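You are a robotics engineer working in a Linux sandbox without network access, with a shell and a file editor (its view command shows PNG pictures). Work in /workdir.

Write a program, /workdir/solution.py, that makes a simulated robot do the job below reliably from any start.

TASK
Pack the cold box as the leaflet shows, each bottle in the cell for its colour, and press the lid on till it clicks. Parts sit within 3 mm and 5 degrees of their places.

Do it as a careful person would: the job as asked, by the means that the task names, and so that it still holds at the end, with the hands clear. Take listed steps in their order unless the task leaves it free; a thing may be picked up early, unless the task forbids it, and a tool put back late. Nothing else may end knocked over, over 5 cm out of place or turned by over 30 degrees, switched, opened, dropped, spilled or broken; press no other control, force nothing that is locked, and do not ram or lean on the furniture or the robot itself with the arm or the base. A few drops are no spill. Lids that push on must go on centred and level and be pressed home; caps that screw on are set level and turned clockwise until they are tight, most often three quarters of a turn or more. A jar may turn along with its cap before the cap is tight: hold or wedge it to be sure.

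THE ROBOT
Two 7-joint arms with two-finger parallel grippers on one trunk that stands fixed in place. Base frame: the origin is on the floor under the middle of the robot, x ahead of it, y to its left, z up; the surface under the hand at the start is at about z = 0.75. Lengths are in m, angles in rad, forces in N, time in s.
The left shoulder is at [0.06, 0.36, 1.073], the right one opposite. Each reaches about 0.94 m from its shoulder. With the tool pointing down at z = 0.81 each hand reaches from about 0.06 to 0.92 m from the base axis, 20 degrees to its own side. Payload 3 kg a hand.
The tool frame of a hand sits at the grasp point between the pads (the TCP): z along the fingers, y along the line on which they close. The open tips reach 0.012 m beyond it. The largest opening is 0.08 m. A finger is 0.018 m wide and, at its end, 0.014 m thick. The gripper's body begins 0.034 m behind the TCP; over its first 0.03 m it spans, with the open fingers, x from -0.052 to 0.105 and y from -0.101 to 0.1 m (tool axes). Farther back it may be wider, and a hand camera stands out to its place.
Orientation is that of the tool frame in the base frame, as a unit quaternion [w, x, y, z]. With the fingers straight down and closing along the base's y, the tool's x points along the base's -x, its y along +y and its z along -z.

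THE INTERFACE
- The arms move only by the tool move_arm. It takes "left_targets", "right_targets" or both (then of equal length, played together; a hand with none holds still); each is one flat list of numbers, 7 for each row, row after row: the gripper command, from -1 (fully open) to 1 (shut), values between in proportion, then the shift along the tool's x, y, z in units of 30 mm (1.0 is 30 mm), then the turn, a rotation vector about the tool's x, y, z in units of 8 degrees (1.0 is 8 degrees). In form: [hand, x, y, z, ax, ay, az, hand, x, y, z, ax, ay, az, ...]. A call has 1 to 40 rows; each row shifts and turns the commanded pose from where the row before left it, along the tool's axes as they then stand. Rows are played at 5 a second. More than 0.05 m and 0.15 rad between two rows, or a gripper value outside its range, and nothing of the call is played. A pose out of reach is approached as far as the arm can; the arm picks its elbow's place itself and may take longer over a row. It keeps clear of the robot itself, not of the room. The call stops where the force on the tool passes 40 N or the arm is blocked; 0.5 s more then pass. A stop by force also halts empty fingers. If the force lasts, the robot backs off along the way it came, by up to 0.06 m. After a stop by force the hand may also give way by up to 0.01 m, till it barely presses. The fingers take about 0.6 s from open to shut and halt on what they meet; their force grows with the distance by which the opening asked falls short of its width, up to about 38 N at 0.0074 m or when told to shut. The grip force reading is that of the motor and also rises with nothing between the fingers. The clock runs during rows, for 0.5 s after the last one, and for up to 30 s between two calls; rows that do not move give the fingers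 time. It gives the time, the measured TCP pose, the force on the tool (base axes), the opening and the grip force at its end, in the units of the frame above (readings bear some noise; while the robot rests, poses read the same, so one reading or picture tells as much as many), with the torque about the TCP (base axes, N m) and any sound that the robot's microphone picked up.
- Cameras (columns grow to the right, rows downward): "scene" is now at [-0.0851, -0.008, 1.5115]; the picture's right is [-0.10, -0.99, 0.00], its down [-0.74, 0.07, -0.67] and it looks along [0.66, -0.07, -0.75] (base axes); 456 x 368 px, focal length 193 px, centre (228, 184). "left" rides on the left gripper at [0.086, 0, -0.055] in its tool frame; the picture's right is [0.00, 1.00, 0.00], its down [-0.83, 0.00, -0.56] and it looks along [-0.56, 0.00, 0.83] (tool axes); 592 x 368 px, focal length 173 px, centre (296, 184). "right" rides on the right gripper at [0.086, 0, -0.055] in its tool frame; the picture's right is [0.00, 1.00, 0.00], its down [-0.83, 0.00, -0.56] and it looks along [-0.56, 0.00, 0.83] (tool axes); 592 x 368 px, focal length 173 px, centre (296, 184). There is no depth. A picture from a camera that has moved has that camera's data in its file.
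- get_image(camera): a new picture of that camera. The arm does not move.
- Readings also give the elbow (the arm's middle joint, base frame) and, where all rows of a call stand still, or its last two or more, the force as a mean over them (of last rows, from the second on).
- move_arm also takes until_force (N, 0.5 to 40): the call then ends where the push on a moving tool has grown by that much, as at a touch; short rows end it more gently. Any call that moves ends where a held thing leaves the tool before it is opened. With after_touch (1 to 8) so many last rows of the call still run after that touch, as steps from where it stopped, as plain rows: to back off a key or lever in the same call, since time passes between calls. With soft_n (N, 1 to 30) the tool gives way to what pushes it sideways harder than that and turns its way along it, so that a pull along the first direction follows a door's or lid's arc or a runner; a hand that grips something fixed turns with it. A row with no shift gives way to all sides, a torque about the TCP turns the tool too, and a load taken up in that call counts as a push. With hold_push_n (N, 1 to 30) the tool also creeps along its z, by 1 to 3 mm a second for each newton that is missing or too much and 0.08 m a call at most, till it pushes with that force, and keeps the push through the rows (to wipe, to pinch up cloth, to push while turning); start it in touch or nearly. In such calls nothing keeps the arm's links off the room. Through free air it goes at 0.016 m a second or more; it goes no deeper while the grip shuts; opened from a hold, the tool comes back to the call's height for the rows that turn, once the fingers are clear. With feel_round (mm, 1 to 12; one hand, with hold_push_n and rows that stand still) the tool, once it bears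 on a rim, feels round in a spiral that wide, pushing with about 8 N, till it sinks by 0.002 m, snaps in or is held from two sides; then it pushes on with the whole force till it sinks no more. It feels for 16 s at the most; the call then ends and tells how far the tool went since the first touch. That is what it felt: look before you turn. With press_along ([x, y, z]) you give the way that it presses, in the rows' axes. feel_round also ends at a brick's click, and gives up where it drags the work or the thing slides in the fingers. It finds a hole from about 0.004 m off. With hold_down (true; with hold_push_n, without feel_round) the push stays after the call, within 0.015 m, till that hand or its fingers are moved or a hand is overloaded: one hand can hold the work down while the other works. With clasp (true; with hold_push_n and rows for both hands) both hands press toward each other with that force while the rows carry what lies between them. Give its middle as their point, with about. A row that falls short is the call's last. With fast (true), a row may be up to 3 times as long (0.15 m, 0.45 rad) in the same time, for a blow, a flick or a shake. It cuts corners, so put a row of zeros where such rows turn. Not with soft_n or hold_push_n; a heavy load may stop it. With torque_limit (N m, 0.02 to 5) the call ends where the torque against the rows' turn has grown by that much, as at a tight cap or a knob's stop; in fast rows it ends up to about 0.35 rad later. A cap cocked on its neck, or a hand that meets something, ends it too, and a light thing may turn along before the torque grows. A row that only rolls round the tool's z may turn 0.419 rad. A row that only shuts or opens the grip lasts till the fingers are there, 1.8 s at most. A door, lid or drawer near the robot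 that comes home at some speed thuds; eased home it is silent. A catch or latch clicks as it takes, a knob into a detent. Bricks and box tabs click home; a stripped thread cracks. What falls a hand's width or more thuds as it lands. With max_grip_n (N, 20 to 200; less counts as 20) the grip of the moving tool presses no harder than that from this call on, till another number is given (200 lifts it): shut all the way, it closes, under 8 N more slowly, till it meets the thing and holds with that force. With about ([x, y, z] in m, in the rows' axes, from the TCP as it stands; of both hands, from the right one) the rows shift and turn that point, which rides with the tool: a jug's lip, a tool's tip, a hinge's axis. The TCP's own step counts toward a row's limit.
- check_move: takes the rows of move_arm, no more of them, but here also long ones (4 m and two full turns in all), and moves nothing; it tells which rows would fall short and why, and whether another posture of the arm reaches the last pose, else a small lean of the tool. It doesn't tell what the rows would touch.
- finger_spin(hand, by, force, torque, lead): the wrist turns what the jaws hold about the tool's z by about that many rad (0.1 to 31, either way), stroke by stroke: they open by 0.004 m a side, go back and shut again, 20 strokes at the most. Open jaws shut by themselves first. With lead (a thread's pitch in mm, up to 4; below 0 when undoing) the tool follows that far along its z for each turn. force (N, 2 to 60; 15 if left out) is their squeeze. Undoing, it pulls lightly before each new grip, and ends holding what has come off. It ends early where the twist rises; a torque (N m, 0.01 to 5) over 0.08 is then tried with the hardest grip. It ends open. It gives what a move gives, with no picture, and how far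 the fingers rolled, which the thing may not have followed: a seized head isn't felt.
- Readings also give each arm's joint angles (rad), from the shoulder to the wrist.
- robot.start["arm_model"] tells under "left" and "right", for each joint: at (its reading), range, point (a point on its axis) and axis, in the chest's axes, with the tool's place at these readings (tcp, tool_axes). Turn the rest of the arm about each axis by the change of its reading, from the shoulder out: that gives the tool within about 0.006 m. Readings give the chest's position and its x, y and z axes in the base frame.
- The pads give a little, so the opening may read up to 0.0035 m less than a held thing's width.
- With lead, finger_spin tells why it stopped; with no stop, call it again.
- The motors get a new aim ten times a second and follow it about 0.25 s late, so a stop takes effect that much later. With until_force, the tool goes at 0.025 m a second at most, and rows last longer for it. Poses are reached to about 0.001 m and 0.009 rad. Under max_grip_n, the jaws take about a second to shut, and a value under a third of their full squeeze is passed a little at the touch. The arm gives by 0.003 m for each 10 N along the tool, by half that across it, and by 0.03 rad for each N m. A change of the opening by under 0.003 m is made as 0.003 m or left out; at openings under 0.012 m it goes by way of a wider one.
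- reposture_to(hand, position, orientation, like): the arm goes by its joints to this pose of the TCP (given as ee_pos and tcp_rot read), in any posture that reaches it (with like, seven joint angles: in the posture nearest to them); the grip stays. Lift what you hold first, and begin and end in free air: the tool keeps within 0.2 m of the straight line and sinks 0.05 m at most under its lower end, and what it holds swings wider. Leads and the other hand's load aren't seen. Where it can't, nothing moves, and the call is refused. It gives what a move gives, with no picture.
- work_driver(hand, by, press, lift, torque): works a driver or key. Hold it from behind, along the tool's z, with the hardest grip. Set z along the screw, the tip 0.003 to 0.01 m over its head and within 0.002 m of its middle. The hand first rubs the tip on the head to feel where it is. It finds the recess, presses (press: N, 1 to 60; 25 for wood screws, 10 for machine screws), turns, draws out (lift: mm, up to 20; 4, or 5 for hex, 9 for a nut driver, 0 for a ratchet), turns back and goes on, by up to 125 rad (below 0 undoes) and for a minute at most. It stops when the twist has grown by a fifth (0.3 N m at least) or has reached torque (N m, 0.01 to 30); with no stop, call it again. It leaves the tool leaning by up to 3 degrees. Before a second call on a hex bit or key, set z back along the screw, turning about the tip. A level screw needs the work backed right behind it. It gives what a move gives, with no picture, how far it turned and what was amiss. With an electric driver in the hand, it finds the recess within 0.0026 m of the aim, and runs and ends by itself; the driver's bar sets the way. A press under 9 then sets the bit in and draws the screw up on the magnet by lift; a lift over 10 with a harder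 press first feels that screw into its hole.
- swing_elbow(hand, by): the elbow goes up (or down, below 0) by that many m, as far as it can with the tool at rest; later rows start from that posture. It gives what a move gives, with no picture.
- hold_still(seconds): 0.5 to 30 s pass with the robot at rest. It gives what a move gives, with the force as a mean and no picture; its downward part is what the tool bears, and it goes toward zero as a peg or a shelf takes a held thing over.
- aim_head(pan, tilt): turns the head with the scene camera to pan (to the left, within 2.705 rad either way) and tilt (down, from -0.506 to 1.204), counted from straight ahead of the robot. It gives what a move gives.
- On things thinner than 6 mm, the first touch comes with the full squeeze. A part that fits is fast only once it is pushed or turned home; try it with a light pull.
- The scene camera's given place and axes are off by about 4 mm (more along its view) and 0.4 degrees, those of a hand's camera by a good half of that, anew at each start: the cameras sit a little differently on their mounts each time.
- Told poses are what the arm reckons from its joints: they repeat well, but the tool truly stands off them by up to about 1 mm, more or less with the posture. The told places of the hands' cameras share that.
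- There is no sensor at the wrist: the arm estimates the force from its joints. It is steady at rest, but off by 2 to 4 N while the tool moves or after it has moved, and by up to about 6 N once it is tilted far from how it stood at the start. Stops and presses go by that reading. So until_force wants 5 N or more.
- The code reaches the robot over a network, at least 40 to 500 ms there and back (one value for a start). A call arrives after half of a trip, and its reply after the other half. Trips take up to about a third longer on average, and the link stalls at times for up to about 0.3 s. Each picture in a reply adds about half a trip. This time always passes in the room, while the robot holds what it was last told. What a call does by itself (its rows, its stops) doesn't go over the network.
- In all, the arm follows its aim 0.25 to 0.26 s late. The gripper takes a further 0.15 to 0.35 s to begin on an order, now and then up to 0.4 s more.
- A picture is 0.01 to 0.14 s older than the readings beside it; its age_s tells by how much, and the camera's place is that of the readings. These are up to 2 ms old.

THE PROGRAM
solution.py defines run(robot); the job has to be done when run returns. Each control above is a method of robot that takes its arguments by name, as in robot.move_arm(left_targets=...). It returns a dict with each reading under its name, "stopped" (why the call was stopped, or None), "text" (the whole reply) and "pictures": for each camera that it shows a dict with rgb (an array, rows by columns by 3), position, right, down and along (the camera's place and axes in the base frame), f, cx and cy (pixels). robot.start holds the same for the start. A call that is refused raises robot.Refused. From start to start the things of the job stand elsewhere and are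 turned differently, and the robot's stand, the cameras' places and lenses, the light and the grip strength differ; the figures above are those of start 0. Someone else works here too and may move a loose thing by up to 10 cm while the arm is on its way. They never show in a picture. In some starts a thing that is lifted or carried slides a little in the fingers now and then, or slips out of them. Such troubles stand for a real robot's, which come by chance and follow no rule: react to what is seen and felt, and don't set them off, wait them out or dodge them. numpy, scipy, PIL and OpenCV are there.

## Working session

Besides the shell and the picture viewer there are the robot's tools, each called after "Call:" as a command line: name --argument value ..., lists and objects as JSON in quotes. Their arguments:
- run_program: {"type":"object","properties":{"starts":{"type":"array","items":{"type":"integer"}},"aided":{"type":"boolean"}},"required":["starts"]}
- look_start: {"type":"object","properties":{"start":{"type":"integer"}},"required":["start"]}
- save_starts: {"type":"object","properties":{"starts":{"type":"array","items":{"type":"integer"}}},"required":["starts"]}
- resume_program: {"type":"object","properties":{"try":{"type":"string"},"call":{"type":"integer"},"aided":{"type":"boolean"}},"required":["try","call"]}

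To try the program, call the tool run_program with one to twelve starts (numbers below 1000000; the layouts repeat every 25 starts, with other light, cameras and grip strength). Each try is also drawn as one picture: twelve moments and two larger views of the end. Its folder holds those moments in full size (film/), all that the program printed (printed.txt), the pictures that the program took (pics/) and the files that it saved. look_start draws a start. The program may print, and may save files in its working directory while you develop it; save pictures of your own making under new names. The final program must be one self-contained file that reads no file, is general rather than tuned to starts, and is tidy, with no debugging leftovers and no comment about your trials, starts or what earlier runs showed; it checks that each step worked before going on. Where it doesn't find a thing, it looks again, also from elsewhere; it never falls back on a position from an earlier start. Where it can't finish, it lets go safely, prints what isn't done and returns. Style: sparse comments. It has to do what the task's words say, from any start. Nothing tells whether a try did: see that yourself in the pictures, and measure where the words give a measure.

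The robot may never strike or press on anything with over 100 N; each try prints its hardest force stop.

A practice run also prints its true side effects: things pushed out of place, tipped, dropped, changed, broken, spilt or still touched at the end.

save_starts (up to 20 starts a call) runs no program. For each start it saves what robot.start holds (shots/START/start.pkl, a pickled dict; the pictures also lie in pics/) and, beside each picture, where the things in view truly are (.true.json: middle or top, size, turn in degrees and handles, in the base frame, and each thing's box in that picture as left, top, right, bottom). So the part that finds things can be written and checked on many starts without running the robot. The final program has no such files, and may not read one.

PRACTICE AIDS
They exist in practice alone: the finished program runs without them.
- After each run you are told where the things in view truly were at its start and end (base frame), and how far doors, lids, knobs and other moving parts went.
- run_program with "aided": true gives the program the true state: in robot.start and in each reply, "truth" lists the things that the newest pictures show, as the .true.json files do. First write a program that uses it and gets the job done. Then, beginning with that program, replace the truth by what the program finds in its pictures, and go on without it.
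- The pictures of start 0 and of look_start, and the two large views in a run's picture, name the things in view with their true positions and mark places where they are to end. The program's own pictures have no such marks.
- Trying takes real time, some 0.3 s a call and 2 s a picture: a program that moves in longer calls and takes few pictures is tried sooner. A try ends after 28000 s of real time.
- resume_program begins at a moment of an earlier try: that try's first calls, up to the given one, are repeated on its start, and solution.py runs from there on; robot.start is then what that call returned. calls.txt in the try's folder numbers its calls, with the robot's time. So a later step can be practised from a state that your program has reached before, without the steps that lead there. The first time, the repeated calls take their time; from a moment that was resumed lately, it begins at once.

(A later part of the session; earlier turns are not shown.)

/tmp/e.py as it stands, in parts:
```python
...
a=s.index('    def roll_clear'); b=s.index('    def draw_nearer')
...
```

View /workdir/runs/064_start156/film.png

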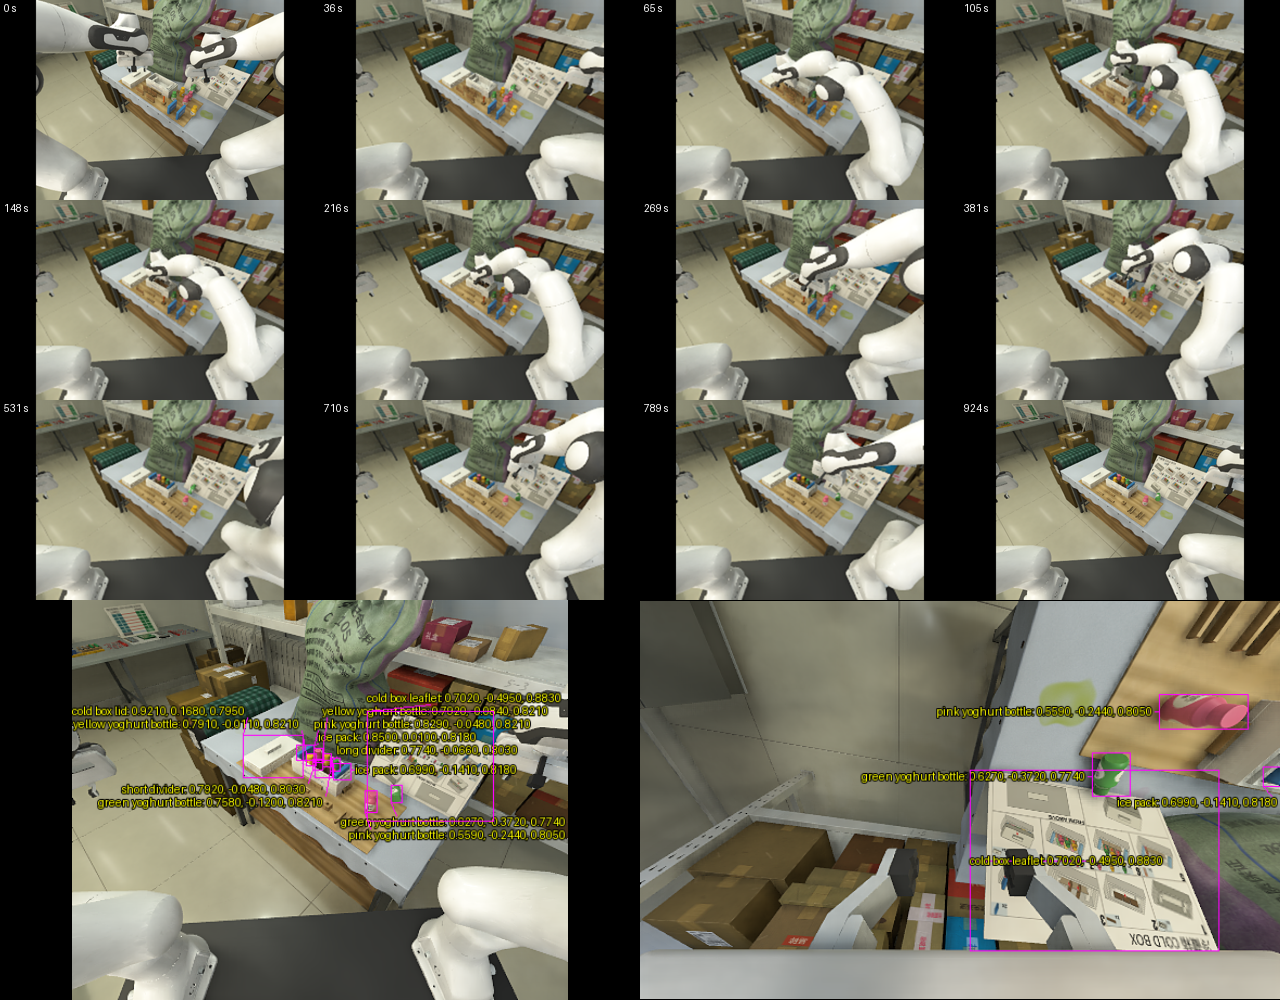

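```bash
cd /workdir/runs/064_start156; ls; ls pics | tail -30; grep -n "left the tool" calls.txt | head; wc -l calls.txt; cat /workdir/dev/p4_move.py
```

```text
calls.txt
film
film.png
pics
printed.txt
solution.py
421_right.json
421_right.png
423_right.json
423_right.png
425_right.json
425_right.png
427_right.json
427_right.png
429_right.json
429_right.png
431_right.json
431_right.png
433_right.json
433_right.png
435_right.json
435_right.png
438_right.json
438_right.png
440_right.json
440_right.png
442_right.json
442_right.png
444_right.json
444_right.png
446_right.json
446_right.png
448_right.json
448_right.png
450_right.json
450_right.png
398 calls.txt
# ---------------------------------------------------------------- getting about

SIGHT = np.arccos(EYE[2, 2])


def clearance(poses, points, things):
    return gap(np.vstack([carry(T, points) for T in poses]), things)


def arm_clearance(arm, poses, things):
    """How far the forearm and wrist stay from the things; -1 where a pose is out of reach."""
    q, cost = arm.solve(poses)
    if not np.isfinite(cost).all():
        return -1
    middles, radii = arm.links(q)
    return gap(middles, things + [arm.keep_out], radii)


def find_route(arm, start, goal, points, things):
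    """Stops that lead the hand, given as points with its load, to the goal: above loose things where it can."""
    ends = [(T[:3, 3], arm_clearance(arm, [T], things)) for T in (start, goal)]
    marginal = [place for place, room in ends if room == -1]
    end_rooms = [(T, clearance([T], points, things) - 0.001) for T in (start, goal)]
    arm_room = min([0.02] + [room - 0.003 for _, room in ends if room > -1])

    def room_due(T):
        """Close by an end, and straight over it, the hand may be as near to things as it is there."""
        return min(0.02, *(room + max(0, np.abs(T - end)[:2].max() - 0.01) / 3 for end, room in end_rooms))

    def lifted(T, level):
        return raised(T, max(0, TABLE + level - carry(T, points)[:, 2].min()))

    def eased(T, by):
        out = (T[:3, 3] - arm.shoulder) * (1, 1, 0)
        return shifted(T, unit(out) * np.clip(0.48 - np.linalg.norm(out), -by, by))

    routes = [(-1 if np.allclose(start[:2], goal[:2], atol=0.02) else 6, [goal])]
    for by, level in itertools.product((0, 0.08, 0.2), (0.075, 0.115, 0.15, 0.2, 0.27, 0.34)):
        a, b = lifted(start, level), lifted(goal, level)
        a2, b2, cost = eased(a, by), eased(b, by), 5 * by + (3 * level if level > 0.1 else 3)
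        routes.append((cost, [a, a2, b2, b, goal]))
        routes.append((cost + 0.5, [a, a2, pose(a2[:3, 3], b[:3, :3]), b2, b, goal]))
        routes.append((cost + 0.6, [a, a2, pose(b2[:3, 3], a[:3, :3]), b2, b, goal]))
        if by:
            routes += [(cost + 1, [a, a2, b2, goal]), (cost + 1.1, [a2, b2, b, goal]), (cost + 2, [a2, b2, goal])]
    best = (np.inf, None)
    for cost, route in sorted(routes, key=lambda r: r[0]):
        if cost >= best[0]:
            break
        stops = [b for a, b in zip([start] + route, route) if not np.allclose(a, b, atol=1e-3)] or [goal]
        poses = [T for a, b in zip([start] + stops, stops) for T in arm.between(a, b, 0.02)]
        inner = [T for T in poses[::-2] if all(np.linalg.norm(T[:3, 3] - place) > 0.04 for place in marginal)]
        spare = arm_clearance(arm, inner, things) if inner else arm_room
        if spare >= min(arm_room, 0.004):
            rooms = gaps(np.vstack([carry(T, points) for T in poses]), things).reshape(len(poses), -1).min(1)
            due = np.array([room_due(T) for T in poses])
            cost += 200 * max(0, *(due - rooms)) + 100 * max(0, arm_room - spare)
            if (rooms >= np.minimum(due, 0.006)).all() and cost < best[0]:
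                best = (cost, stops)
    return best[1]


def viewpoints(arm, target, distance, heading, slant):
    """Tool poses whose camera sees the target about so, the best first. Slant is counted from above."""
    poses, costs = [], []
    for aside, steeper, farther, under in itertools.product(
            (0, 0.3, -0.3, 0.6, -0.6, 1.0, -1.0, 1.5, -1.5), (0, 0.2, -0.2, -0.45), (1, 1.2, 1.5), (0, 0.2, 0.4)):
        angle = slant - steeper
        sight = turn([0, 0, heading + aside]) @ (np.sin(angle), 0, -np.cos(angle))
        pitch = angle - SIGHT + under
        axes = tool_axes(heading + aside, pitch)
        poses.append(pose(target - distance * farther * sight - axes @ EYE[:3, 3], axes))
        costs.append((aside / 0.6) ** 2 + (steeper / 0.3) ** 2 + ((farther - 1) / 0.25) ** 2 + (pitch / 0.5) ** 2
                     + (under / 0.6) ** 2)
    costs = np.array(costs) + arm.solve(poses)[1]
    return [poses[k] for k in np.argsort(costs) if np.isfinite(costs[k])]


# ---------------------------------------------------------------- choosing grips

class Grips:
    """How a kind of part may be taken: its width there, and the TCP's offsets and heights with their costs.

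    Settling is how far it shifts and pitches in the closing fingers. Taken at a skew, it swings into line with them.
    Where the fingers come from the side, they may stay back a little.
    """

    def __init__(self, width, offsets, heights, leans, spins=2, drops=(0,), gape=0.007, give=0.004, settling=(0, 0),
                 skews=(0,), backs=()):
        self.width, self.drops, self.gape, self.settling = width, drops, gape, settling
        self.least, self.skews = max(width - give, 0.4 * width), np.radians(skews)
        self.spins = [flat(0, 0, 0, 2 * np.pi * k / spins) for k in range(spins)]
        self.styles = [(pose((side * x, 0, z), tool_axes(0, np.radians(way * lean))) @ pose((0, 0, -back)),
                        x_cost + z_cost + min((lean / 35) ** 2, lean / 30) + (back / 0.007) ** 2)
                       for x, x_cost in offsets for side in ((1, -1) if x else (1,)) for z, z_cost in heights
                       for lean in leans for way in ((1, -1) if lean else (1,))
                       for back in ((0, *backs) if lean > 30 else (0,))]

    def holds(self, opening):
        return self.least < opening < self.width + 0.003


GRIPS = {
    'long divider': Grips(0.003, [(0, 0), (0.045, 1.5)], [(0.052, 0), (0.055, 0.3), (0.058, 1.0)],
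                          (0, 8, 16, 24), drops=(0.028,)),
    'short divider': Grips(0.003, [(0, 0), (0.018, 0.8), (0.027, 1.2)], [(0.052, 0), (0.055, 0.3), (0.058, 1.0)],
                           (0, 10, 20, 30), drops=(0.019,)),
    'ice pack': Grips(0.020, [(0, 0), (0.018, 0.4), (0.03, 1.0)], [(0.0795, 0), (0.082, 0.2)],
                      (0, 10, 20, 30, 40), drops=(0, 0.003, 0.006), settling=(0.0012, 0.025)),
    'logger': Grips(0.0146, [(0, 0), (0.003, 0.1)], [(0.082, 0), (0.085, 0.2)], (0, 12, 24, 36, 50, 63, 76, 90), 24,
                    drops=(0, 0.004, 0.008), settling=(0.0005, 0.008), backs=(0.004, 0.007, 0.01)),
    'bottle': Grips(0.0294, [(0, 0)], [(0.0865, 0)], (0, 12, 24, 36, 45, 54, 63, 72, 81, 90), 24,
                    drops=(0, 0.004), gape=0.009, settling=(0.0012, 0.015), backs=(0.004, 0.007)),
    'lid': Grips(0.0252, [(0, 0), (0.015, 0.3), (0.028, 1.0)], [(0.0655, 0), (0.068, 0.2)], (0, 10, 20, 30, 40, 48),
                 gape=0.018, give=0.015, settling=(0.001, 0.012), skews=(0, 18, -18, 34, -34)),
}
BY_THE_BODY = Grips(0.0424, [(0, 0)], [(0.05, 0), (0.04, 0.1), (0.03, 0.4)], (45, 54, 63, 72, 81, 90), 24,
                    gape=0.007, settling=(0.002, 0.04), backs=(0.004, 0.008))
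LET_GO = 0.0035
HOVER = 0.055


class Plan:
    """One carry: the arm, the tool's pose on the part, the part's spin at the pick, and where it is to go."""

    def __init__(self, thing, arm, grips, style, spin, target, drop, cost):
        self.thing, self.arm, self.grips, self.style, self.spin = thing, arm, grips, style, spin
        self.target, self.drop, self.cost = target, drop, cost

    def grasp(self):
        return self.thing.at @ self.spin @ self.style

    def face(self, grasp):
        """Keeps the hand's heading as in this grasp, after a round thing was measured anew."""
        if isinstance(self.thing.shape, Round):
            self.spin = flat(0, 0, 0, yaw_of(inv(self.thing.at) @ grasp @ inv(self.style)))


def roomiest(grasp, points, things):
    """The grasp, or one slightly off it where that makes room for the hand."""
    changes = np.array(list(itertools.product([0], (0, 2, -2), [0], (0, 25, -25), (0, 35, -35), [0]))) / 1000
    rooms = np.minimum(0.0015, [clearance([grasp @ twist(change)], points, things) for change in changes])
    return grasp @ twist(changes[np.argmax(rooms - 1e-4 * np.count_nonzero(changes, axis=1))])


def plan_carry(thing, targets, arms, things, limit=np.inf, grips=None):
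    """The easiest way to take the thing to one of the targets, given as (pose, cost); or None."""
    grips = grips or GRIPS[thing.kind]
    others = [t for t in things if t is not thing]
    wide, narrow = hand_points(grips.width + 2 * grips.gape), hand_points(grips.width + 2 * LET_GO)
    styles = np.array([s for s, _ in grips.styles])
    spins = np.array(grips.spins)
    places = np.array([T @ spin for T, _ in targets for spin in spins])
    place_costs = np.repeat([c for _, c in targets], len(spins))

    def easiest(arm, poses, costs, points, among, least, drops, rise):
        best = (np.inf, None, 0)
        for k in np.argsort(costs):
            if costs[k] >= best[0]:
                break
            for drop in drops:
                T = raised(poses[k], drop)
                room = clearance([T], points, among)
                if room > least:
                    room = min(room, clearance([raised(T, h) for h in (0.012, 0.03, 0.06)], points, among))
                cost = costs[k] + 70 * (drop - drops[0]) + 100 * max(0, 0.006 - room)
                if room > least and cost < best[0]:
                    room = arm_clearance(arm, [T, raised(T, rise)], among)
                    cost += 100 * max(0, 0.015 - room) + (arm_clearance(arm, [raised(T, 0.1)], []) < 0)
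                    if room > -0.008 and cost < best[0]:
                        best = (cost, k, drop)
        return best

    def swings_freely(spin):
        return gap(carry(thing.at @ spin, thing.shape.hull), [t for t in others if t.kind != 'board']) > 0.006

    turns = np.array([[spin @ pose(style[:3, 3]) @ flat(0, 0, 0, skew) @ pose(-style[:3, 3])
                       for skew in grips.skews for spin in spins] for style in styles])
    skews = np.repeat(np.abs(grips.skews), len(spins))
    picks, puts = thing.at @ turns @ styles[:, None], places[None] @ styles[:, None]
    options = []
    for arm in arms:
        pick_costs = arm.effort(picks) + 4 * skews
        usable = np.isfinite(pick_costs).any(1)
        put_costs = np.full(puts.shape[:2], np.inf)
        put_costs[usable] = arm.effort(puts[usable]) + place_costs
        options += [(cost + pick_costs[i].min() + put_costs[i].min(), i, arm, pick_costs[i], put_costs[i])
                    for i, (_, cost) in enumerate(grips.styles)]
    plan = None
    for bound, i, arm, pick_costs, put_costs in sorted(options, key=lambda o: o[0]):
        if bound >= limit:
            break
        for k in np.flatnonzero(skews):
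            if pick_costs[k] < limit and not swings_freely(turns[i, k]):
                pick_costs[k] = np.inf
        pick_cost, j, _ = easiest(arm, picks[i], pick_costs, wide, things, 0.002, (0,), HOVER)
        if j is not None:
            put_cost, k, drop = easiest(arm, puts[i], put_costs, narrow, others, 0.0012, grips.drops, 0.085)
            cost = grips.styles[i][1] + pick_cost + put_cost
            if cost < limit:
                plan, limit = Plan(thing, arm, grips, styles[i], turns[i, j], places[k], drop, cost), cost
    return plan


EDGES = [pose(SHAPES['ice pack'].middle, turn([0, k * np.pi / 2, 0]) @ turn([0, 0, m * np.pi]))
         for k in range(4) for m in range(2)]
UPENDED = EDGES[4] @ inv(EDGES[0])


def half_across(edge):
    return np.abs(edge[:3, 2]) @ np.ptp(SHAPES['ice pack'].hull, axis=0) / 2


class Scoop:
    """A way to take a fallen ice pack by an edge: pinched at an angle, it swings into line as it is lifted.

    The edge is a frame at the pack's middle, with z pointing out through that edge and y out of the upper face.
    """

    grips = GRIPS['ice pack']

    def __init__(self, thing, edge, offset, pitch, heading, attack, depth):
        reach, pinch = half_across(edge) - 0.005, (0.015 + depth * np.sin(attack)) / np.cos(attack) + 0.005
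        corner, rolled = edge @ pose((offset, -0.005, reach)), 0.005 * attack
        in_line = edge @ pose((offset, 0, reach), tool_axes(heading, pitch)) @ pose((0, 0, depth - 0.012))
        self.bite = corner @ pose(axes=turn([-attack, 0, 0])) @ pose((0, pinch / 2 - 0.01, 0)) @ inv(corner) @ in_line
        self.style, self.depth = shifted(in_line, rolled * edge[:3, 2]), max(0.001, depth - rolled)
        self.thing, self.attack, self.width = thing, attack, min(WIDE, pinch + (0.006 if attack else 0.012))
        self.cost = (attack / 0.9) ** 2 + 0.01 / self.depth + (offset / 0.035) ** 2 + (pitch / 0.8) ** 2
        self.arm = self.target = None

    def grasp(self):
        return self.thing.at @ self.bite

    def approach(self):
        return [self.grasp() @ pose((0, 0, -back)) for back in np.linspace(0.045, 0, 12)]

    def is_free(self, things, others):
        points, way = hand_points(self.width), self.approach()[::-2]
        return (clearance(way[:1], points, others) > 0.0015 and clearance(way, points, things) > 0.001
                and clearance([raised(way[0], h) for h in (0.02, 0.05, 0.08)], points, others) > 0.0015)


def plan_scoop(pack, holders, arms, things):
    """The easiest scoop that stands the pack in one of the holders, upright or else on its side; or None."""
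    others = [t for t in things if t is not pack]
    tops = [top for top in EDGES if top[2, 2] > -0.5]
    places = np.array([T @ pose(half_across(top) * UP) @ inv(top) for T in holders for top in tops]).reshape(-1, 4, 4)
    place_costs = np.where(np.abs(places[:, 2, 0]) < 0.5, 0, 3 if abs(pack.at[2, 0]) < 0.9 else np.inf)
    edges = [edge for edge in EDGES if (pack.at @ edge)[2, 1] > -0.3 and (pack.at @ edge)[2, 2] > -0.5]
    scoops = []
    for grip in itertools.product(edges, np.linspace(-0.03, 0.03, 5), np.radians((0, 25, -25, 48, -48)), (0, np.pi)):
        for attack in np.radians((0, 15, 30, 45, 57, 68)):
            tried = (Scoop(pack, *grip, attack, depth) for depth in (0.02, 0.016, 0.012, 0.009, 0.007))
            scoops += itertools.islice((s for s in tried if s.is_free(things, others)), 1)
    options = []
    for arm in arms if scoops else []:
        for scoop, cost in zip(scoops, arm.effort(np.array([s.grasp() for s in scoops]))):
            options.append((scoop.cost + cost, scoop, arm))
    best, limit = None, np.inf
    for cost, scoop, arm in sorted(options, key=lambda o: o[0]):
        if cost < limit and arm_clearance(arm, scoop.approach()[::5] + [raised(scoop.grasp(), 0.08)], others) > 0:
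            puts = places @ scoop.style
            lever = np.linalg.norm((puts[:, :3, 3] - places[:, :3] @ (*pack.shape.middle, 1))[:, :2], axis=1)
            totals = cost + place_costs + arm.effort(puts) + 0.3 * lever / scoop.depth
            for total, place, put in zip(totals, places, puts):
                if (total < limit and clearance([put], hand_points(0.034), others) > 0.004
                        and arm_clearance(arm, [put, raised(put, 0.05)], others) > 0):
                    best, limit, scoop.arm, scoop.target = scoop, total, arm, place
    return best
```

```bash
cd /workdir/runs/064_start156; sed -n 300,398p calls.txt | cut -c1-170 | awk 'NR%3==0'; cat /workdir/dev/lab.py | head -80; cat /workdir/dev/res.py; cat /workdir/dev/x.py
```

```text
302 685.4 s move_arm
305 688.6 s get_image
308 707.3 s move_arm
311 710.6 s get_image
314 717.6 s move_arm
317 720.3 s get_image
320 725.9 s move_arm
323 742.0 s get_image
326 747.9 s move_arm
329 752.2 s get_image
332 757.0 s move_arm
335 760.7 s get_image
338 779.2 s move_arm
341 782.8 s get_image
344 789.0 s move_arm
347 792.1 s get_image
350 810.7 s move_arm
353 814.0 s get_image
356 820.9 s move_arm
359 823.6 s get_image
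362 828.9 s move_arm
365 833.2 s reposture_to
368 839.1 s move_arm
371 855.5 s get_image
374 861.2 s move_arm
377 865.7 s get_image
380 870.6 s move_arm
383 874.1 s get_image
386 892.5 s move_arm
389 896.0 s get_image
392 902.3 s move_arm
395 905.4 s get_image
398 924.2 s move_arm
"""dev: load the parts into one namespace"""
import glob,pickle,json,sys,time
for f in sorted(glob.glob('/workdir/dev/p[0-9]_*.py')): exec(compile(open(f).read(),f,'exec'))
from meas import tile
def truth(i):
    t={}
    for c in ['scene','right','left']:
        for x in json.load(open(f'/workdir/shots/{i%25}/pics/000_{c}.true.json'))['things']: t[(x['name'],tuple(x['centre']))]=x
    return list(t.values())
def true_box(i):
    T=truth(i); b=[x for x in T if x['name']=='cold box']
    if b: return flat(*b[0]['centre'][:2],.759,np.radians(b[0]['yaw']))
    b=[x for x in T if x['name']=='long divider'][0]; return flat(*b['centre'][:2],.759,np.radians(b['yaw']))@pose((.03,.124,0))
def overlay(view,things,others=(),s=3,crop=True):
    im=cv2.resize(np.clip(view.rgb[...,::-1],0,255).astype(np.uint8),None,fx=s,fy=s,interpolation=cv2.INTER_CUBIC); allp=[]
    for t in things:
        _,px,_=visible_edges(view,view.eye,t.shape,t.at,[o for o in others if o is not t and o.kind!='backdrop']); allp.append(px)
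        for a in px: cv2.circle(im,(int(a[0]*s),int(a[1]*s)),1,(0,0,255) if t.colour not in('pink','orange') else (255,255,0),-1)
    allp=np.vstack(allp) if allp else []
    if crop and len(allp):
        lo=np.maximum((allp.min(0)-12)*s,0).astype(int); hi=((allp.max(0)+12)*s).astype(int); im=im[lo[1]:hi[1],lo[0]:hi[0]]
    return im[::-1,::-1] if view.opening is not None else im

class FakeRobot:
    def __init__(s,i): s.start=pickle.load(open(f'/workdir/shots/{i}/start.pkl','rb'))
def true_things(i,T=None,B=None):
    B=true_box(i) if B is None else B; out=[Thing('box',B),Thing('board',B),Thing('backdrop',B)]
    for x in (T or truth(i)):
        n=x['name']; c=np.array(x['centre']); y=np.radians(x.get('yaw',0)); t=np.radians(x.get('tilt',0))
        if 'bottle' in n:
            R=np.eye(3)
            if t>.1:
                d=yaw_of(B)+np.pi/2
                R=turn([0,0,d])@turn([0,t,0])
            out.append(Thing('bottle',pose(c-R[:,2]*.046,R),n.split()[0]))
        elif 'lid' in n: out.append(Thing('lid',flat(c[0],c[1],c[2]-.036,y)))
        elif 'leaflet' in n: out.append(Thing('leaflet',flat(c[0],c[1],.75,yaw_of(B))))
    for n,x,y,yaw in HOLDERS: out.append(Thing(n,B@flat(x,y,0,yaw)))
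    return out

np.set_printoptions(suppress=True,linewidth=200)
def dev(*a):
    if VERB: print('   ',*[('%.3g'%v if isinstance(v,(float,np.floating)) else v.round(1) if isinstance(v,np.ndarray) else v) for v in a])
VERB=True
def load_run(run,ks=None,calibrated=False):
    d=glob.glob('/workdir/runs/'+run)[0]; cams={n:Camera(n) for n in('left','right','scene')}; V=[]
    for f in ([d+'/v%03d.pkl'%k for k in ks] if ks is not None else sorted(glob.glob(d+'/v*.pkl'))):
        p=pickle.load(open(f,'rb')); v=View(p['picture'],cams[p['name']],p['opening']); v.truth=p['truth']; V.append(v)
        v.things=[]
        for k,at,c,pk in p['things']: t=Thing(k,at,c); t.packed=pk; v.things.append(t)
        if calibrated: v.camera.mount=p['mount']; v.camera.gains=p['gains']; v.camera.known=True
    return V
def bench(run,k,cls=None):
    v=load_run(run,[k],True)[0]; b=(cls or Packer)(FakeRobot(int(run.split('start')[1])%25)); b.things=v.things
    for t in b.things:
        if t.kind in('box','board','backdrop','leaflet'): setattr(b,t.kind,t)
    a=[a for a in b.arms if a.side==v.camera.name][0]; a.aim=a.at=v.tool; a.width=v.opening
    return b,a,v
def dev_plan(tag,p,b):
    print(tag,p.thing.name,p.arm.side,(p.style[:3,3]*1e3).round(),'lean %.0f cost %.1f'%(np.degrees(np.arctan2(p.style[0,2],-p.style[2,2])),p.cost),(carry(inv(b.board.at),p.target[:3,3])*1e3).round())

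# ---- development only: go on from a view of an earlier run
def _survey(self):
    import glob
    restore(self, RUN, K)
    d = glob.glob('/workdir/runs/' + RUN)[0]
    k = [int(l.split()[2][1:]) for l in open(d + '/log.txt') if ' read ' in l][0]
    p = _pk.load(open(d + '/v%03d.pkl' % k, 'rb'))
    cam = [a.camera for a in self.arms if a.side == p['name']][0]
    for t in self.things:
        if t.kind in ('bottle', 'ice pack', 'logger', 'long divider', 'short divider') and abs(carry(inv(self.box.at), t.at[:3, 3]) - (0, 0, FLOOR)).dot((0, 0, 1)) < .008 and support(self.board, t.middle()) == FLOOR: t.packed = True
    self.skip = sum(t.packed for t in self.things)
    SETUP(self)
    return read_leaflet(self.leaflet, View(p['picture'], cam, p['opening']))
_pack = Packer.pack
def _pack2(self, name, cell):
    if self.skip: self.skip -= 1; return
    _pack(self, name, cell)
    self.left = getattr(self, 'left', STEPS_MORE) - 1
    if not self.left: dev('ENOUGH'); raise SystemExit
Packer.survey, Packer.pack = _survey, _pack2
STEPS_MORE = 99
def SETUP(self): pass
RUN, K, STEPS_MORE = '062_start151', 57, 3
def SETUP(self):
    arm = self.arms[1]; pack = self.loose('ice pack')[0]
    p = _pk.load(open('/workdir/runs/062_start151/v056.pkl', 'rb'))
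    arm.load, arm.grips, arm.width = pack, GRIPS['ice pack'], 0
    arm.hold = arm.first_hold = inv(View(p['picture'], arm.camera, p['opening']).tool) @ pack.at
    arm.origin = self.place_of(.315, -.147, .086) @ pose(axes=(inv(self.board.at) @ pack.at)[:3, :3].round())
    arm.read(self.robot.get_image(camera='right')) if 0 else None
    self.free_hand(arm)
```

```bash
cd /workdir/dev; cat p1_geo.py
```

```text
"""Packs the cold box as its leaflet shows and presses the lid on.

Every part is a small 3-D model that is fitted to the pictures. The box frame has its origin under
the middle of the box, x toward the logger's end and y away from the parts' holders.
"""
import itertools
import re

import cv2
import numpy as np
from scipy.ndimage import gaussian_filter
from scipy.spatial.transform import Rotation

UP = np.array([0.0, 0.0, 1.0])
DOWN = np.diag([-1.0, 1.0, -1.0])


class Trouble(Exception):
    """A step didn't work."""


# ---------------------------------------------------------------- geometry

def turn(vector):
    return Rotation.from_rotvec(vector).as_matrix()


def turn_of(matrix):
    return Rotation.from_matrix(matrix).as_rotvec()


def pose(position=(0, 0, 0), axes=None):
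    T = np.eye(4)
    T[:3, 3] = position
    if axes is not None:
        T[:3, :3] = axes
    return T


def flat(x, y, z=0.0, yaw=0.0):
    c, s = np.cos(yaw), np.sin(yaw)
    return np.array([[c, -s, 0, x], [s, c, 0, y], [0, 0, 1, z], [0, 0, 0, 1.0]])


def twist(six):
    return pose(six[:3], turn(six[3:]))


def untwist(T):
    return np.r_[T[:3, 3], turn_of(T[:3, :3])]


def inv(T):
    return pose(-T[:3, 3] @ T[:3, :3], T[:3, :3].T)


def carry(T, points):
    return np.asarray(points, float) @ T[:3, :3].T + T[:3, 3]


def shifted(T, by):
    return pose(T[:3, 3] + by, T[:3, :3])


def raised(T, by):
    return shifted(T, by * UP)


def unit(v):
    return v / (np.linalg.norm(v, axis=-1, keepdims=True) + 1e-12)


def wrap(angle):
    return (angle + np.pi) % (2 * np.pi) - np.pi


def yaw_of(T):
    return np.arctan2(T[..., 1, 0], T[..., 0, 0])


def tilt_of(T):
    return np.arccos(np.clip(T[2, 2], -1, 1))


def swing_to(axis):
    """The shortest turn that takes the upward direction to this axis, as a rotation vector."""
    normal = np.cross(UP, axis)
    return unit(normal) * np.arctan2(np.linalg.norm(normal, axis=-1, keepdims=True), axis[..., 2:])


def tool_axes(heading, pitch=0.0):
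    """Fingers down, the camera looking toward heading; pitch swings the fingertips that way."""
    return turn([0, 0, heading]) @ turn([0, -pitch, 0]) @ DOWN


# ---------------------------------------------------------------- shapes

SIDES = 12


def block(x0, x1, y0, y1, z0, z1):
    """A convex solid is a set of planes, (normal, -offset) in each row."""
    (x0, x1), (y0, y1) = sorted((x0, x1)), sorted((y0, y1))
    planes = [(1, 0, 0, -x1), (-1, 0, 0, x0), (0, 1, 0, -y1), (0, -1, 0, y0), (0, 0, 1, -z1), (0, 0, -1, z0)]
    return np.array(planes + planes[:1] * (SIDES - 4), float)


def cone(r0, z0, r1, z1):
    a = np.arange(SIDES) * 2 * np.pi / SIDES
    slope = (r1 - r0) / (z1 - z0)
    side = np.c_[np.cos(a), np.sin(a), np.full(SIDES, -slope), np.full(SIDES, slope * z0 - r0)]
    return np.vstack([side / np.hypot(1, slope), [(0, 0, 1, -z1), (0, 0, -1, z0)]])


def outline(hx, hy, z):
    c = [(-hx, -hy, z), (hx, -hy, z), (hx, hy, z), (-hx, hy, z)]
    return [(c[i], c[(i + 1) % 4]) for i in range(4)]


def posts(hx, hy, z0, z1):
    return [((x, y, z0), (x, y, z1)) for x in (-hx, hx) for y in (-hy, hy)]


def ring(x, y, z, r, start=0.0, end=2 * np.pi, n=24):
    a = np.linspace(start, end, n + 1)
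    p = np.c_[x + 1.004 * r * np.cos(a), y + 1.004 * r * np.sin(a), np.full(n + 1, z)]
    return list(zip(p[:-1], p[1:]))


def skin(x0, x1, y0, y1, z0, z1, step):
    """Points all over the faces of a block."""
    axes = [np.linspace(a, b, int(np.ceil(abs(b - a) / step)) + 1) for a, b in ((x0, x1), (y0, y1), (z0, z1))]
    grid = np.stack(np.meshgrid(*axes, indexing='ij'), -1)
    inner = np.zeros(grid.shape[:3], bool)
    inner[1:-1, 1:-1, 1:-1] = True
    return grid[~inner]


class Shape:
    """Edges to be found in pictures, solids that hide and obstruct, and points on the surface."""

    greys = 1.0  # how much an edge in brightness counts beside one in colour
    fewest = 1  # the least number of points that are sought on a line
    stoutness = 0.0005  # how much stouter or slimmer than it is it may look

    def __init__(self, lines, solids, hull, shrink=0.0004):
        self.lines = np.array(lines, float).reshape(-1, 2, 3)
        self.solids = np.array(solids)
        self.hull = np.array(hull, float)
        self.shrink = shrink
        self.height = self.hull[:, 2].max()
        self.middle = (self.hull.min(0) + self.hull.max(0)) / 2
        self.radius = np.linalg.norm(self.hull - self.middle, axis=1).max()

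    def edges(self, eye):
        return self.lines

    def outward(self, points):
        """The way in which each edge point moves when the thing looks stouter than it is."""
        return np.sign(points) * (0, 1, 0)


class Round(Shape):
    """A body of revolution, given as (radius, height) pairs from the foot up."""

    def __init__(self, profile, creases):
        self.sections = [(*a, *b) for a, b in zip(profile, profile[1:]) if b[1] > a[1]]
        self.creases = creases
        a = np.arange(12) * np.pi / 6
        hull = [(r * np.cos(t), r * np.sin(t), z) for r0, z0, r1, z1 in self.sections for t in a
                for r, z in np.linspace((r0, z0), (r1, z1), int((z1 - z0) / 0.015) + 2)]
        super().__init__([], [cone(*s) for s in self.sections], hull, shrink=0.0012)

    def edges(self, eye):
        away, toward = np.hypot(*eye[:2]) + 1e-9, np.arctan2(eye[1], eye[0])
        lines = []
        for r0, z0, r1, z1 in self.sections:
            k = (r0 + (r1 - r0) * (eye[2] - z0) / (z1 - z0)) / away
            if abs(k) < 1 and z1 - z0 > 0.005:
                for a in (toward + np.arccos(k), toward - np.arccos(k)):
                    lines.append([(r * np.cos(a), r * np.sin(a), z) for r, z in ((r0, z0), (r1, z1))])
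        for r, z in self.creases:
            if z == 0 and eye[2] > 1.5 * (away - r):  # from above, the bevel round the foot is out of sight
                r, z = self.sections[0][2:]
            lines += ring(0, 0, z, r, n=24 if r > 0.01 else 12)
        return np.array(lines, float)

    def outward(self, points):
        return unit(points * (1, 1, 0))


FLOOR, RIB, SHOULDER, RIM = 0.016, 0.060, 0.074, 0.084
TABLE, BOARD_THICK = 0.75, 0.009
HOLE = (0.086, -0.0268)
SLOT_X = 0.0247
CELL_X, CELL_Y = 0.0506, 0.0258
POCKET_X = 0.107
LID_BODY, LID_TOP = 0.050, 0.071


def box_shape():
    lines = outline(0.134, 0.0665, SHOULDER) + outline(0.126, 0.0585, RIM) + outline(0.118, 0.0505, RIM)
    lines += posts(0.134, 0.0665, 0.015, SHOULDER) + ring(*HOLE, RIB, 0.0066, n=12)
    solids = [block(-0.134, 0.134, -0.0665, 0.0665, 0, FLOOR)]
    for s in (1, -1):
        lines.append(((s * 0.0962, -0.0505, RIB), (s * 0.0962, 0.0505, RIB)))
        for t in (0.002, -0.002):
            lines += [((s * 0.076, t, RIB), (s * 0.076, np.sign(t) * 0.0505, RIB)),
                      ((s * 0.076, t, RIB), (s * 0.0837, t, RIB)), ((s * 0.076, t, RIB), (s * 0.076, t, FLOOR))]
        solids += [block(s * 0.118, s * 0.134, -0.0665, 0.0665, 0, SHOULDER),
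                   block(s * 0.118, s * 0.126, -0.0585, 0.0585, 0, RIM),
                   block(-0.134, 0.134, s * 0.0505, s * 0.0665, 0, SHOULDER),
                   block(-0.126, 0.126, s * 0.0505, s * 0.0585, 0, RIM),
                   block(s * 0.076, s * 0.0962, -0.0505, 0.0505, 0, RIB)]
    return Shape(lines, solids, skin(-0.134, 0.134, -0.0665, 0.0665, 0, RIM, 0.02))


def card_shape(half, slots):
    t, h = 0.0015, 0.056
    ends = [-half] + [x + d for x in slots for d in (-0.0048, 0.0048)] + [half]
    lines = posts(half, t, 0.003, h) + [((x, -t, z), (x, t, z)) for x in (-half, half) for z in (0, h)]
    for y in (-t, t):
        lines += [((a, y, h), (b, y, h)) for a, b in zip(ends[::2], ends[1::2])]
        lines += [((x + d, y, 0.030), (x + d, y, 0.052)) for x in slots for d in (-0.0018, 0.0018)]
        lines += [((s * 0.006, y, 0), (s * half, y, 0)) for s in (-1, 1)]
    return Shape(lines, [block(-half, half, -t, t, 0, h)], skin(-half, half, -t, t, 0, h, 0.015), 0.0002)


class Rounded(Shape):
    """A shape with a bar on it whose edges are rounded, so that only its silhouette is sharp."""

    def __init__(self, half, foot, rounding, lines=(), solids=(), hull=()):
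        x, y, z = half
        span = (-x, x, -y, y, foot, foot + 2 * z)
        super().__init__(lines, [block(*span), *solids], [*skin(*span, 0.02), *hull],
                         np.array([[0.65 * rounding]] + [[0.0004]] * len(solids)))
        self.core, self.centre, self.rounding = np.array(half) - rounding, (0, 0, foot + z), rounding

    def edges(self, eye):
        lines, eye = list(self.lines), eye - self.centre
        for along in range(3):
            i, j = (along + 1) % 3, (along + 2) % 3
            for signs in itertools.product((1, -1), repeat=2):
                corner = self.core[[i, j]] * signs
                d = eye[[i, j]] - corner
                spread = np.arccos(min(1, self.rounding / np.linalg.norm(d)))
                for a in np.arctan2(d[1], d[0]) + np.array([spread, -spread]):
                    normal = np.array([np.cos(a), np.sin(a)])
                    if (normal * signs >= 0).all():
                        line = np.zeros((2, 3))
                        line[:, [i, j]] = corner + self.rounding * normal
                        line[:, along] = -self.core[along], self.core[along]
                        lines.append(line + self.centre)
        return np.array(lines).reshape(-1, 2, 3)


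def lid_shape():
    x, y = 0.1342, 0.0666
    span = (-x, x, -y, y, 0, LID_BODY)
    lines = outline(x, y, 0) + outline(x, y, LID_BODY) + posts(x, y, 0, LID_BODY)
    return Rounded((0.045, 0.013, 0.013), LID_BODY - 0.0042, 0.003, lines, [block(*span)], skin(*span, 0.025))


SLANT = pose((0, 0, 0.138), turn([np.radians(55), 0, 0]))


def leaflet_shape():
    x, y = 0.21, 0.162
    sheet, foot = block(-x, x, -y, y, -0.02, 0) @ inv(SLANT), block(-x, x, 0.0, 0.1, 0, 0.12)
    return Shape(carry(SLANT, outline(x, y, 0)), [sheet, foot], carry(SLANT, skin(-x, x, -y, y, -0.02, 0, 0.1)))


# Holders on the packing board: the part that stands in it, and its place in the box frame.
HOLDERS = [('long divider', -0.030, -0.124, 0), ('short divider', -0.095, -0.180, 0),
           ('short divider', 0.035, -0.180, 0), ('ice pack', 0.235, -0.147, np.pi / 2),
           ('ice pack', 0.315, -0.147, np.pi / 2), ('logger', 0.145, -0.137, 0)]
HOLDER_SIZE = {'long divider': (0.062, 0.012, 0.015), 'short divider': (0.040, 0.012, 0.015),
               'ice pack': (0.032, 0.018, 0.016), 'logger': (0.015, 0.015, 0.025)}
BOARD_SPAN = (-0.39, 0.39, -0.21, 0.086)


def board_shape():
    solids = [block(*BOARD_SPAN, -0.02, 0), block(-0.9, 0.7, -0.235, 0.6, -0.1, -BOARD_THICK),
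              block(-0.145, 0.145, -0.035, 0.035, -0.01, 0.012), block(-0.05, 0.05, -0.078, 0.078, -0.01, 0.012)]
    for name, x, y, yaw in HOLDERS:
        hx, hy, h = HOLDER_SIZE[name]
        solids.append(block(-hx, hx, -hy, hy, -0.01, h) @ inv(flat(x, y, 0, yaw)))
    return Shape([], solids, skin(-0.9, 0.7, -0.25, 0.6, -0.1, 0.025, 1.0))


def zone(*span):
    """A space to keep out of: that of the goods behind the board, or of a parked arm about its shoulder."""
    return Shape([], [block(*span)], skin(*span, 1.0))


SHAPES = {
    'box': box_shape(), 'board': board_shape(), 'leaflet': leaflet_shape(),
    'backdrop': zone(-0.45, 0.13, 0.147, 0.5, -0.01, 0.75), 'arm': zone(-0.2, 0.5, -0.15, 0.15, -0.4, 0.5),
    'lid': lid_shape(), 'long divider': card_shape(0.0827, (-SLOT_X, SLOT_X)),
    'short divider': card_shape(0.0493, ()), 'ice pack': Rounded((0.049, 0.010, 0.043), 0, 0.005),
    'logger': Round([(0.0056, 0), (0.0056, 0.061), (0.0073, 0.064), (0.0073, 0.088)], [(0.0073, 0.0876)]),
    'bottle': Round([(0.0185, 0), (0.0216, 0.0046), (0.0215, 0.0604), (0.0149, 0.073), (0.0148, 0.092)],
                    [(0.0185, 0), (0.0215, 0.0605), (0.0149, 0.073), (0.0148, 0.0918)]),
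}
SHAPES['ice pack'].greys, SHAPES['ice pack'].fewest = 0.1, 12
SHAPES['bottle'].greys = SHAPES['logger'].greys = 0.3
SHAPES['box'].stoutness = SHAPES['long divider'].stoutness = SHAPES['short divider'].stoutness = 0
TINTS = {'ice pack': 'blue', 'logger': 'orange'}


class Thing:
    def __init__(self, kind, at, colour=None):
        self.kind, self.at, self.colour = kind, at, TINTS.get(kind, colour)
        self.shape = SHAPES[kind]
        self.name = f'{colour} {kind}' if kind == 'bottle' else kind
        self.packed = self.restood = False

    def solids(self):
        return self.shape.solids @ inv(self.at)

    def middle(self):
        return carry(self.at, self.shape.middle)


def solid(things):
    return [t for t in things if t.kind != 'backdrop']


def gaps(points, things, radii=0.0):
    """How far each point stays from the things, up to 0.05; below zero where it enters them."""
    least = np.full(len(points), 0.05) + radii
    for thing in things:
        near = np.linalg.norm(points - thing.middle(), axis=1) < thing.shape.radius + least
        if near.any():
            planes = thing.solids()
            least[near] = np.minimum(least[near], (planes[..., :3] @ points[near].T + planes[..., 3:]).max(1).min(0))
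    return least - radii


def gap(points, things, radii=0.0):
    return gaps(points, things, radii).min()


def hidden(eye, points, solids, grown):
    """Which points a solid, grown by so much, hides from the eye."""
    start = solids[..., :3] @ eye + solids[..., 3] - grown
    rate = solids[..., :3] @ (points - eye).T
    rate[np.abs(rate) < 1e-12] = 1e-12
    t = -start[..., None] / rate
    enter, leave = np.where(rate < 0, t, 0).max(1), np.where(rate > 0, t, 1).min(1)
    return (np.maximum(enter, 0) < np.minimum(leave, 1)).any(0)
```

```bash
cd /workdir/runs/064_start156; python - <<'E'
import cv2,glob,numpy as np
fs=sorted(glob.glob('pics/*.png'))[-6:]
ims=[cv2.imread(f)[::-1,::-1] for f in fs]
print(fs)
cv2.imwrite('/workdir/v/a.png',np.vstack([np.hstack(ims[i:i+2]) for i in (0,2,4)]))
E
cat /workdir/dev/p6_bench.py
```

```text
['pics/440_right.png', 'pics/442_right.png', 'pics/444_right.png', 'pics/446_right.png', 'pics/448_right.png', 'pics/450_right.png']
# ---------------------------------------------------------------- the workplace

# Ways to look at the box: the angle to the side, distance and slant.
BOX_SIGHTS = [[(-0.8, 0.24, 0.5), (0, 0.34, 0.5), (0.8, 0.24, 0.5)], [(0.4, 0.3, 0.3), (-0.4, 0.3, 0.7)]]
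# Places on the board to look at: x, y, distance, heading and slant.
BOTTLE_SIGHTS = [(0.2, -0.06, 0.3, 1.1, 0.3), (0.3, 0, 0.38, 1.57, 0.6), (0.42, -0.05, 0.3, 2.4, 0.35),
                 (0.3, 0.07, 0.28, 1.57, 0.1)]
FURTHER_SIGHTS = [[(0.5, 0, 0.3, 1.57, 0.2), (0.35, -0.15, 0.28, 2.6, 0.1), (0.1, -0.1, 0.3, 2.6, 0.3)],
                  [(-0.1, -0.1, 0.32, 1.57, 0.3), (-0.3, -0.05, 0.32, 2.6, 0.4), (-0.25, 0, 0.35, 1.57, 0.6)]]
LID_SIGHTS = [[(-0.31, -0.06, 0.3, 1.7, 0.45), (-0.31, -0.06, 0.28, 2.8, 0.45)],
              [(-0.25, -0.06, 0.4, 2.2, 0.7), (-0.25, -0.06, 0.4, 1.4, 0.4)],
              [(0.3, -0.05, 0.4, 1.57, 0.4), (0.2, -0.05, 0.4, 2.4, 0.4)]]


class Bench:
    """What the robot knows of the things in front of it, and how it moves and looks among them."""

    def __init__(self, robot):
        self.robot = robot
        self.arms = [Arm(robot, side) for side in ('left', 'right')]
        self.head = Camera('scene')
        self.things = []
        self.box = self.board = self.backdrop = self.leaflet = None

    def others(self, *left_out):
        return [t for t in self.things if t not in left_out]

    def place_of(self, x, y, z=0.0, yaw=0.0):
        return self.board.at @ flat(x, y, z, yaw)

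    def nearest_arm(self, point):
        return min(self.arms, key=lambda arm: abs(np.linalg.norm((point - arm.shoulder)[:2]) - 0.5))

    def route(self, arm, goal):
        points = hand_points(arm.width)
        if arm.load:
            points = np.vstack([points, carry(arm.hold, arm.load.shape.hull)])
        return find_route(arm, arm.aim, goal, points, self.others(arm.load))

    def follow(self, arm, stops, again=True):
        """Travels along a route, with the other arm out of the way. If the joints stray, it starts afresh."""
        for other in self.arms:
            if other is not arm and not other.parked:
                self.park(other)
        arm.parked, goal = False, stops[-1]
        stopped = arm.move(*stops)
        if not stopped and arm.short_of(goal, 0.004):
            stopped = arm.move(goal)
        dev_joints(arm)  #DEV
        if not stopped and (arm.short_of(goal) or arm.is_flipped()):
            stopped = OUT_OF_REACH
        if stopped == OUT_OF_REACH:
            if arm.is_contorted():
                self.park(arm)
                if again:
                    return self.travel(arm, goal, again=False)
            arm.shunned.append(goal)
        if stopped:
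            raise Trouble(f'the {arm.side} hand did not get through ({stopped})')

    def travel(self, arm, goal, again=True):
        stops = self.route(arm, goal)
        if stops is None:
            arm.shunned.append(goal)
            raise Trouble(f'no free way for the {arm.side} hand')
        self.follow(arm, stops, again)

    def park(self, arm):
        for way, out in ((PARKED, 0.38), (PARKED + 0.15, 0.42), (PARKED, 0.44), (PARKED, 0.38)):
            home = arm.home(way, out)
            stops = None if arm.is_flipped() else self.route(arm, home)
            arm.parked = bool(stops) and not arm.move(*stops)
            if arm.is_contorted():
                arm.parked = arm.straighten()
            if arm.parked:
                return
            arm.move(shifted(arm.aim, 0.03 * unit(home[:3, 3] - arm.aim[:3, 3]) + 0.02 * UP), until_force=10)
        raise Trouble(f'the {arm.side} hand does not get out of the way')

    def snap(self, arm):
        return View(self.robot.get_image(camera=arm.side)['pictures'][arm.side], arm.camera, arm.opening)

    def look(self, arm, point, distance, heading, slant):
        """A list with a view of the point, or an empty one where the arm has no way to look there."""
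        if arm.is_contorted():
            self.park(arm)
        points, tried = hand_points(arm.width), 0
        for T in viewpoints(arm, point, distance, heading, slant):
            if clearance([T], points, self.things) > 0.035 and arm_clearance(arm, [T], self.things) > 0.035:
                stops, tried = self.route(arm, T), tried + 1
                if stops:
                    self.follow(arm, stops)
                    return [self.snap(arm)]
                if tried > 6:
                    break
        return []

    def look_round(self, sights, arm=None):
        """Views of places on the board, each given as x, y, distance, heading and slant."""
        views = []
        for x, y, distance, heading, slant in sights:
            point = self.place_of(x, y, 0.04)[:3, 3]
            arm = arm or self.nearest_arm(point)
            self.get_ready(arm)
            views += self.look(arm, point, distance, yaw_of(self.board.at) + heading, slant)
        return views

    def start_views(self):
        pictures = self.robot.start['pictures']
        return [View(pictures['scene'], self.head)] + [View(pictures[a.side], a.camera, a.opening) for a in self.arms]

    def locate_board(self):
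        views = self.start_views()
        for pan in (0.0, 0.5, -0.5, 1.0, None):
            (score, guess), *_ = find_board(views, TABLE)
            fit = Fit(SHAPES['box'], guess, (0.012, 0.012, 0.001, 0, 0, 0.025), views)
            dev('board', score, fit.match)  #DEV
            if score > 1.2:
                self.box, self.board, self.backdrop = (Thing(k, fit.at) for k in ('box', 'board', 'backdrop'))
                self.things = [self.box, self.board, self.backdrop]
                return
            if pan is not None:
                for arm in self.arms:
                    if not arm.parked:
                        self.park(arm)
                self.robot.aim_head(pan=pan, tilt=0.75)
                views.append(View(self.robot.get_image(camera='scene')['pictures']['scene'], self.head))
        raise Trouble('the box is not in sight')

    def get_ready(self, arm):
        """Calibrates the arm's camera on the box, unless that is done. Returns the views that it took."""
        views = []
        middle = self.box.middle()
        for sights, least_match in zip(BOX_SIGHTS, (0.78, 0.6)):
            if arm.camera.known:
                break
            for aside, distance, slant in sights:
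                views += self.look(arm, middle, distance, arm.bearing(middle) + aside, slant)
            if len(views) > 1:
                fit = calibrate(self.box, views, self.others(self.box))
                arm.camera.known = fit.match > least_match
                if arm.camera.known:
                    self.box.at = fit.at
        if not arm.camera.known:
            raise Trouble(f'the {arm.side} camera does not make out the box')
        return views

    def survey(self):
        """Finds everything, and returns the leaflet's cells for the bottles."""
        self.locate_board()
        unseen = Thing('leaflet', self.place_of(0.35, 0.18))
        self.things.append(unseen)
        arm = self.nearest_arm(self.place_of(0.3, 0)[:3, 3])
        views = self.get_ready(arm)
        self.board.at = self.backdrop.at = self.box.at
        self.things += [Thing(kind, self.place_of(x, y, 0, yaw)) for kind, x, y, yaw in HOLDERS]
        views += self.look_round(BOTTLE_SIGHTS, arm)
        self.things.remove(unseen)
        cells = self.study_leaflet(arm, views)
        self.seek_bottles([colour for *_, colour in cells], views)
        self.seek_lid()
        return cells

    def study_leaflet(self, arm, views):
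        for distance, aside in ((0.2, 0), (0.17, 0.3), (0.25, -0.3)):
            fit = find_leaflet(self.board, views, self.others(self.leaflet))
            self.leaflet = self.leaflet or Thing('leaflet', fit.at)
            self.leaflet.at, self.things = fit.at, self.others(self.leaflet) + [self.leaflet]
            steps = carry(fit.at @ SLANT, (0, -0.02, 0))
            for view in self.look(arm, steps, distance, yaw_of(fit.at) + np.pi / 2 + aside, 0.85):
                views.append(view)
                self.leaflet.at = Fit(self.leaflet.shape, fit.at, (0.004, 0.004, 0.003, 0.02, 0.003, 0.02), views[-4:],
                                      self.others(self.leaflet)).at
                cells = read_leaflet(self.leaflet, view)
                if cells:
                    return cells
        raise Trouble('the leaflet cannot be read')

    def loose(self, name):
        return [t for t in self.things if name in (t.name, t.kind) and not t.packed]

    def seek_bottles(self, wanted, views):
        """Finds the loose bottles, looking from more places while one of the wanted colours is missing."""
        views = list(views)
        for sights in ([], *FURTHER_SIGHTS):
            views += self.look_round(sights)
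            self.things = self.others(*self.loose('bottle'))
            self.things += find_bottles(self.board, views, self.things, wanted)
            missing = list(wanted)
            for bottle in self.loose('bottle'):
                missing.remove(bottle.colour)
            if all([self.pick_out(Thing('bottle', None, colour), views) for colour in missing]):
                return

    def pick_out(self, thing, views):
        """Adds a missing thing to those that are known, if the views show it."""
        fit = find_fallen(thing, self.board, views, self.things)
        if fit: dev('fallen', thing.name, fit.match, fit.count, carry(inv(self.board.at) @ fit.at, thing.shape.middle) * 1e3, (inv(self.board.at) @ fit.at)[:3, 2]); dev_pack(self, thing.kind.split()[-1])  #DEV
        if fit is None or fit.match < 0.7 or fit.count < 60:
            return False
        thing.at = fit.at
        self.things.append(thing)
        return True

    def seek_fallen(self, kind, count, views):
        """Finds the loose ice packs or the logger, looking from more places while one is missing."""
        views = list(views)
        for sights in ([], BOTTLE_SIGHTS, *FURTHER_SIGHTS):
            views += self.look_round(sights)
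            for part in self.loose(kind):
                fit = Fit(part.shape, part.at, (0.002, 0.002, 0.001, 0.02, 0.02, 0.02), views, self.others(part))
                dev('still', kind, fit.match, fit.count)  #DEV
                if fit.count > 40 and fit.match < 0.7:
                    self.things.remove(part)
            if all([self.pick_out(Thing(kind, None), views) for _ in range(count - len(self.loose(kind)))]):
                return

    def seek_lid(self):
        for sights in LID_SIGHTS:
            views = self.look_round(sights)
            self.things = self.others(*self.loose('lid'))
            fit = find_lid(self.board, views, self.things)
            if fit and fit.match > 0.6:
                dev('lid', fit.match, carry(inv(self.board.at), fit.at[:3, 3]) * 1e3, np.degrees(yaw_of(inv(self.board.at) @ fit.at)))  #DEV
                self.things.append(Thing('lid', fit.at))
                return
```

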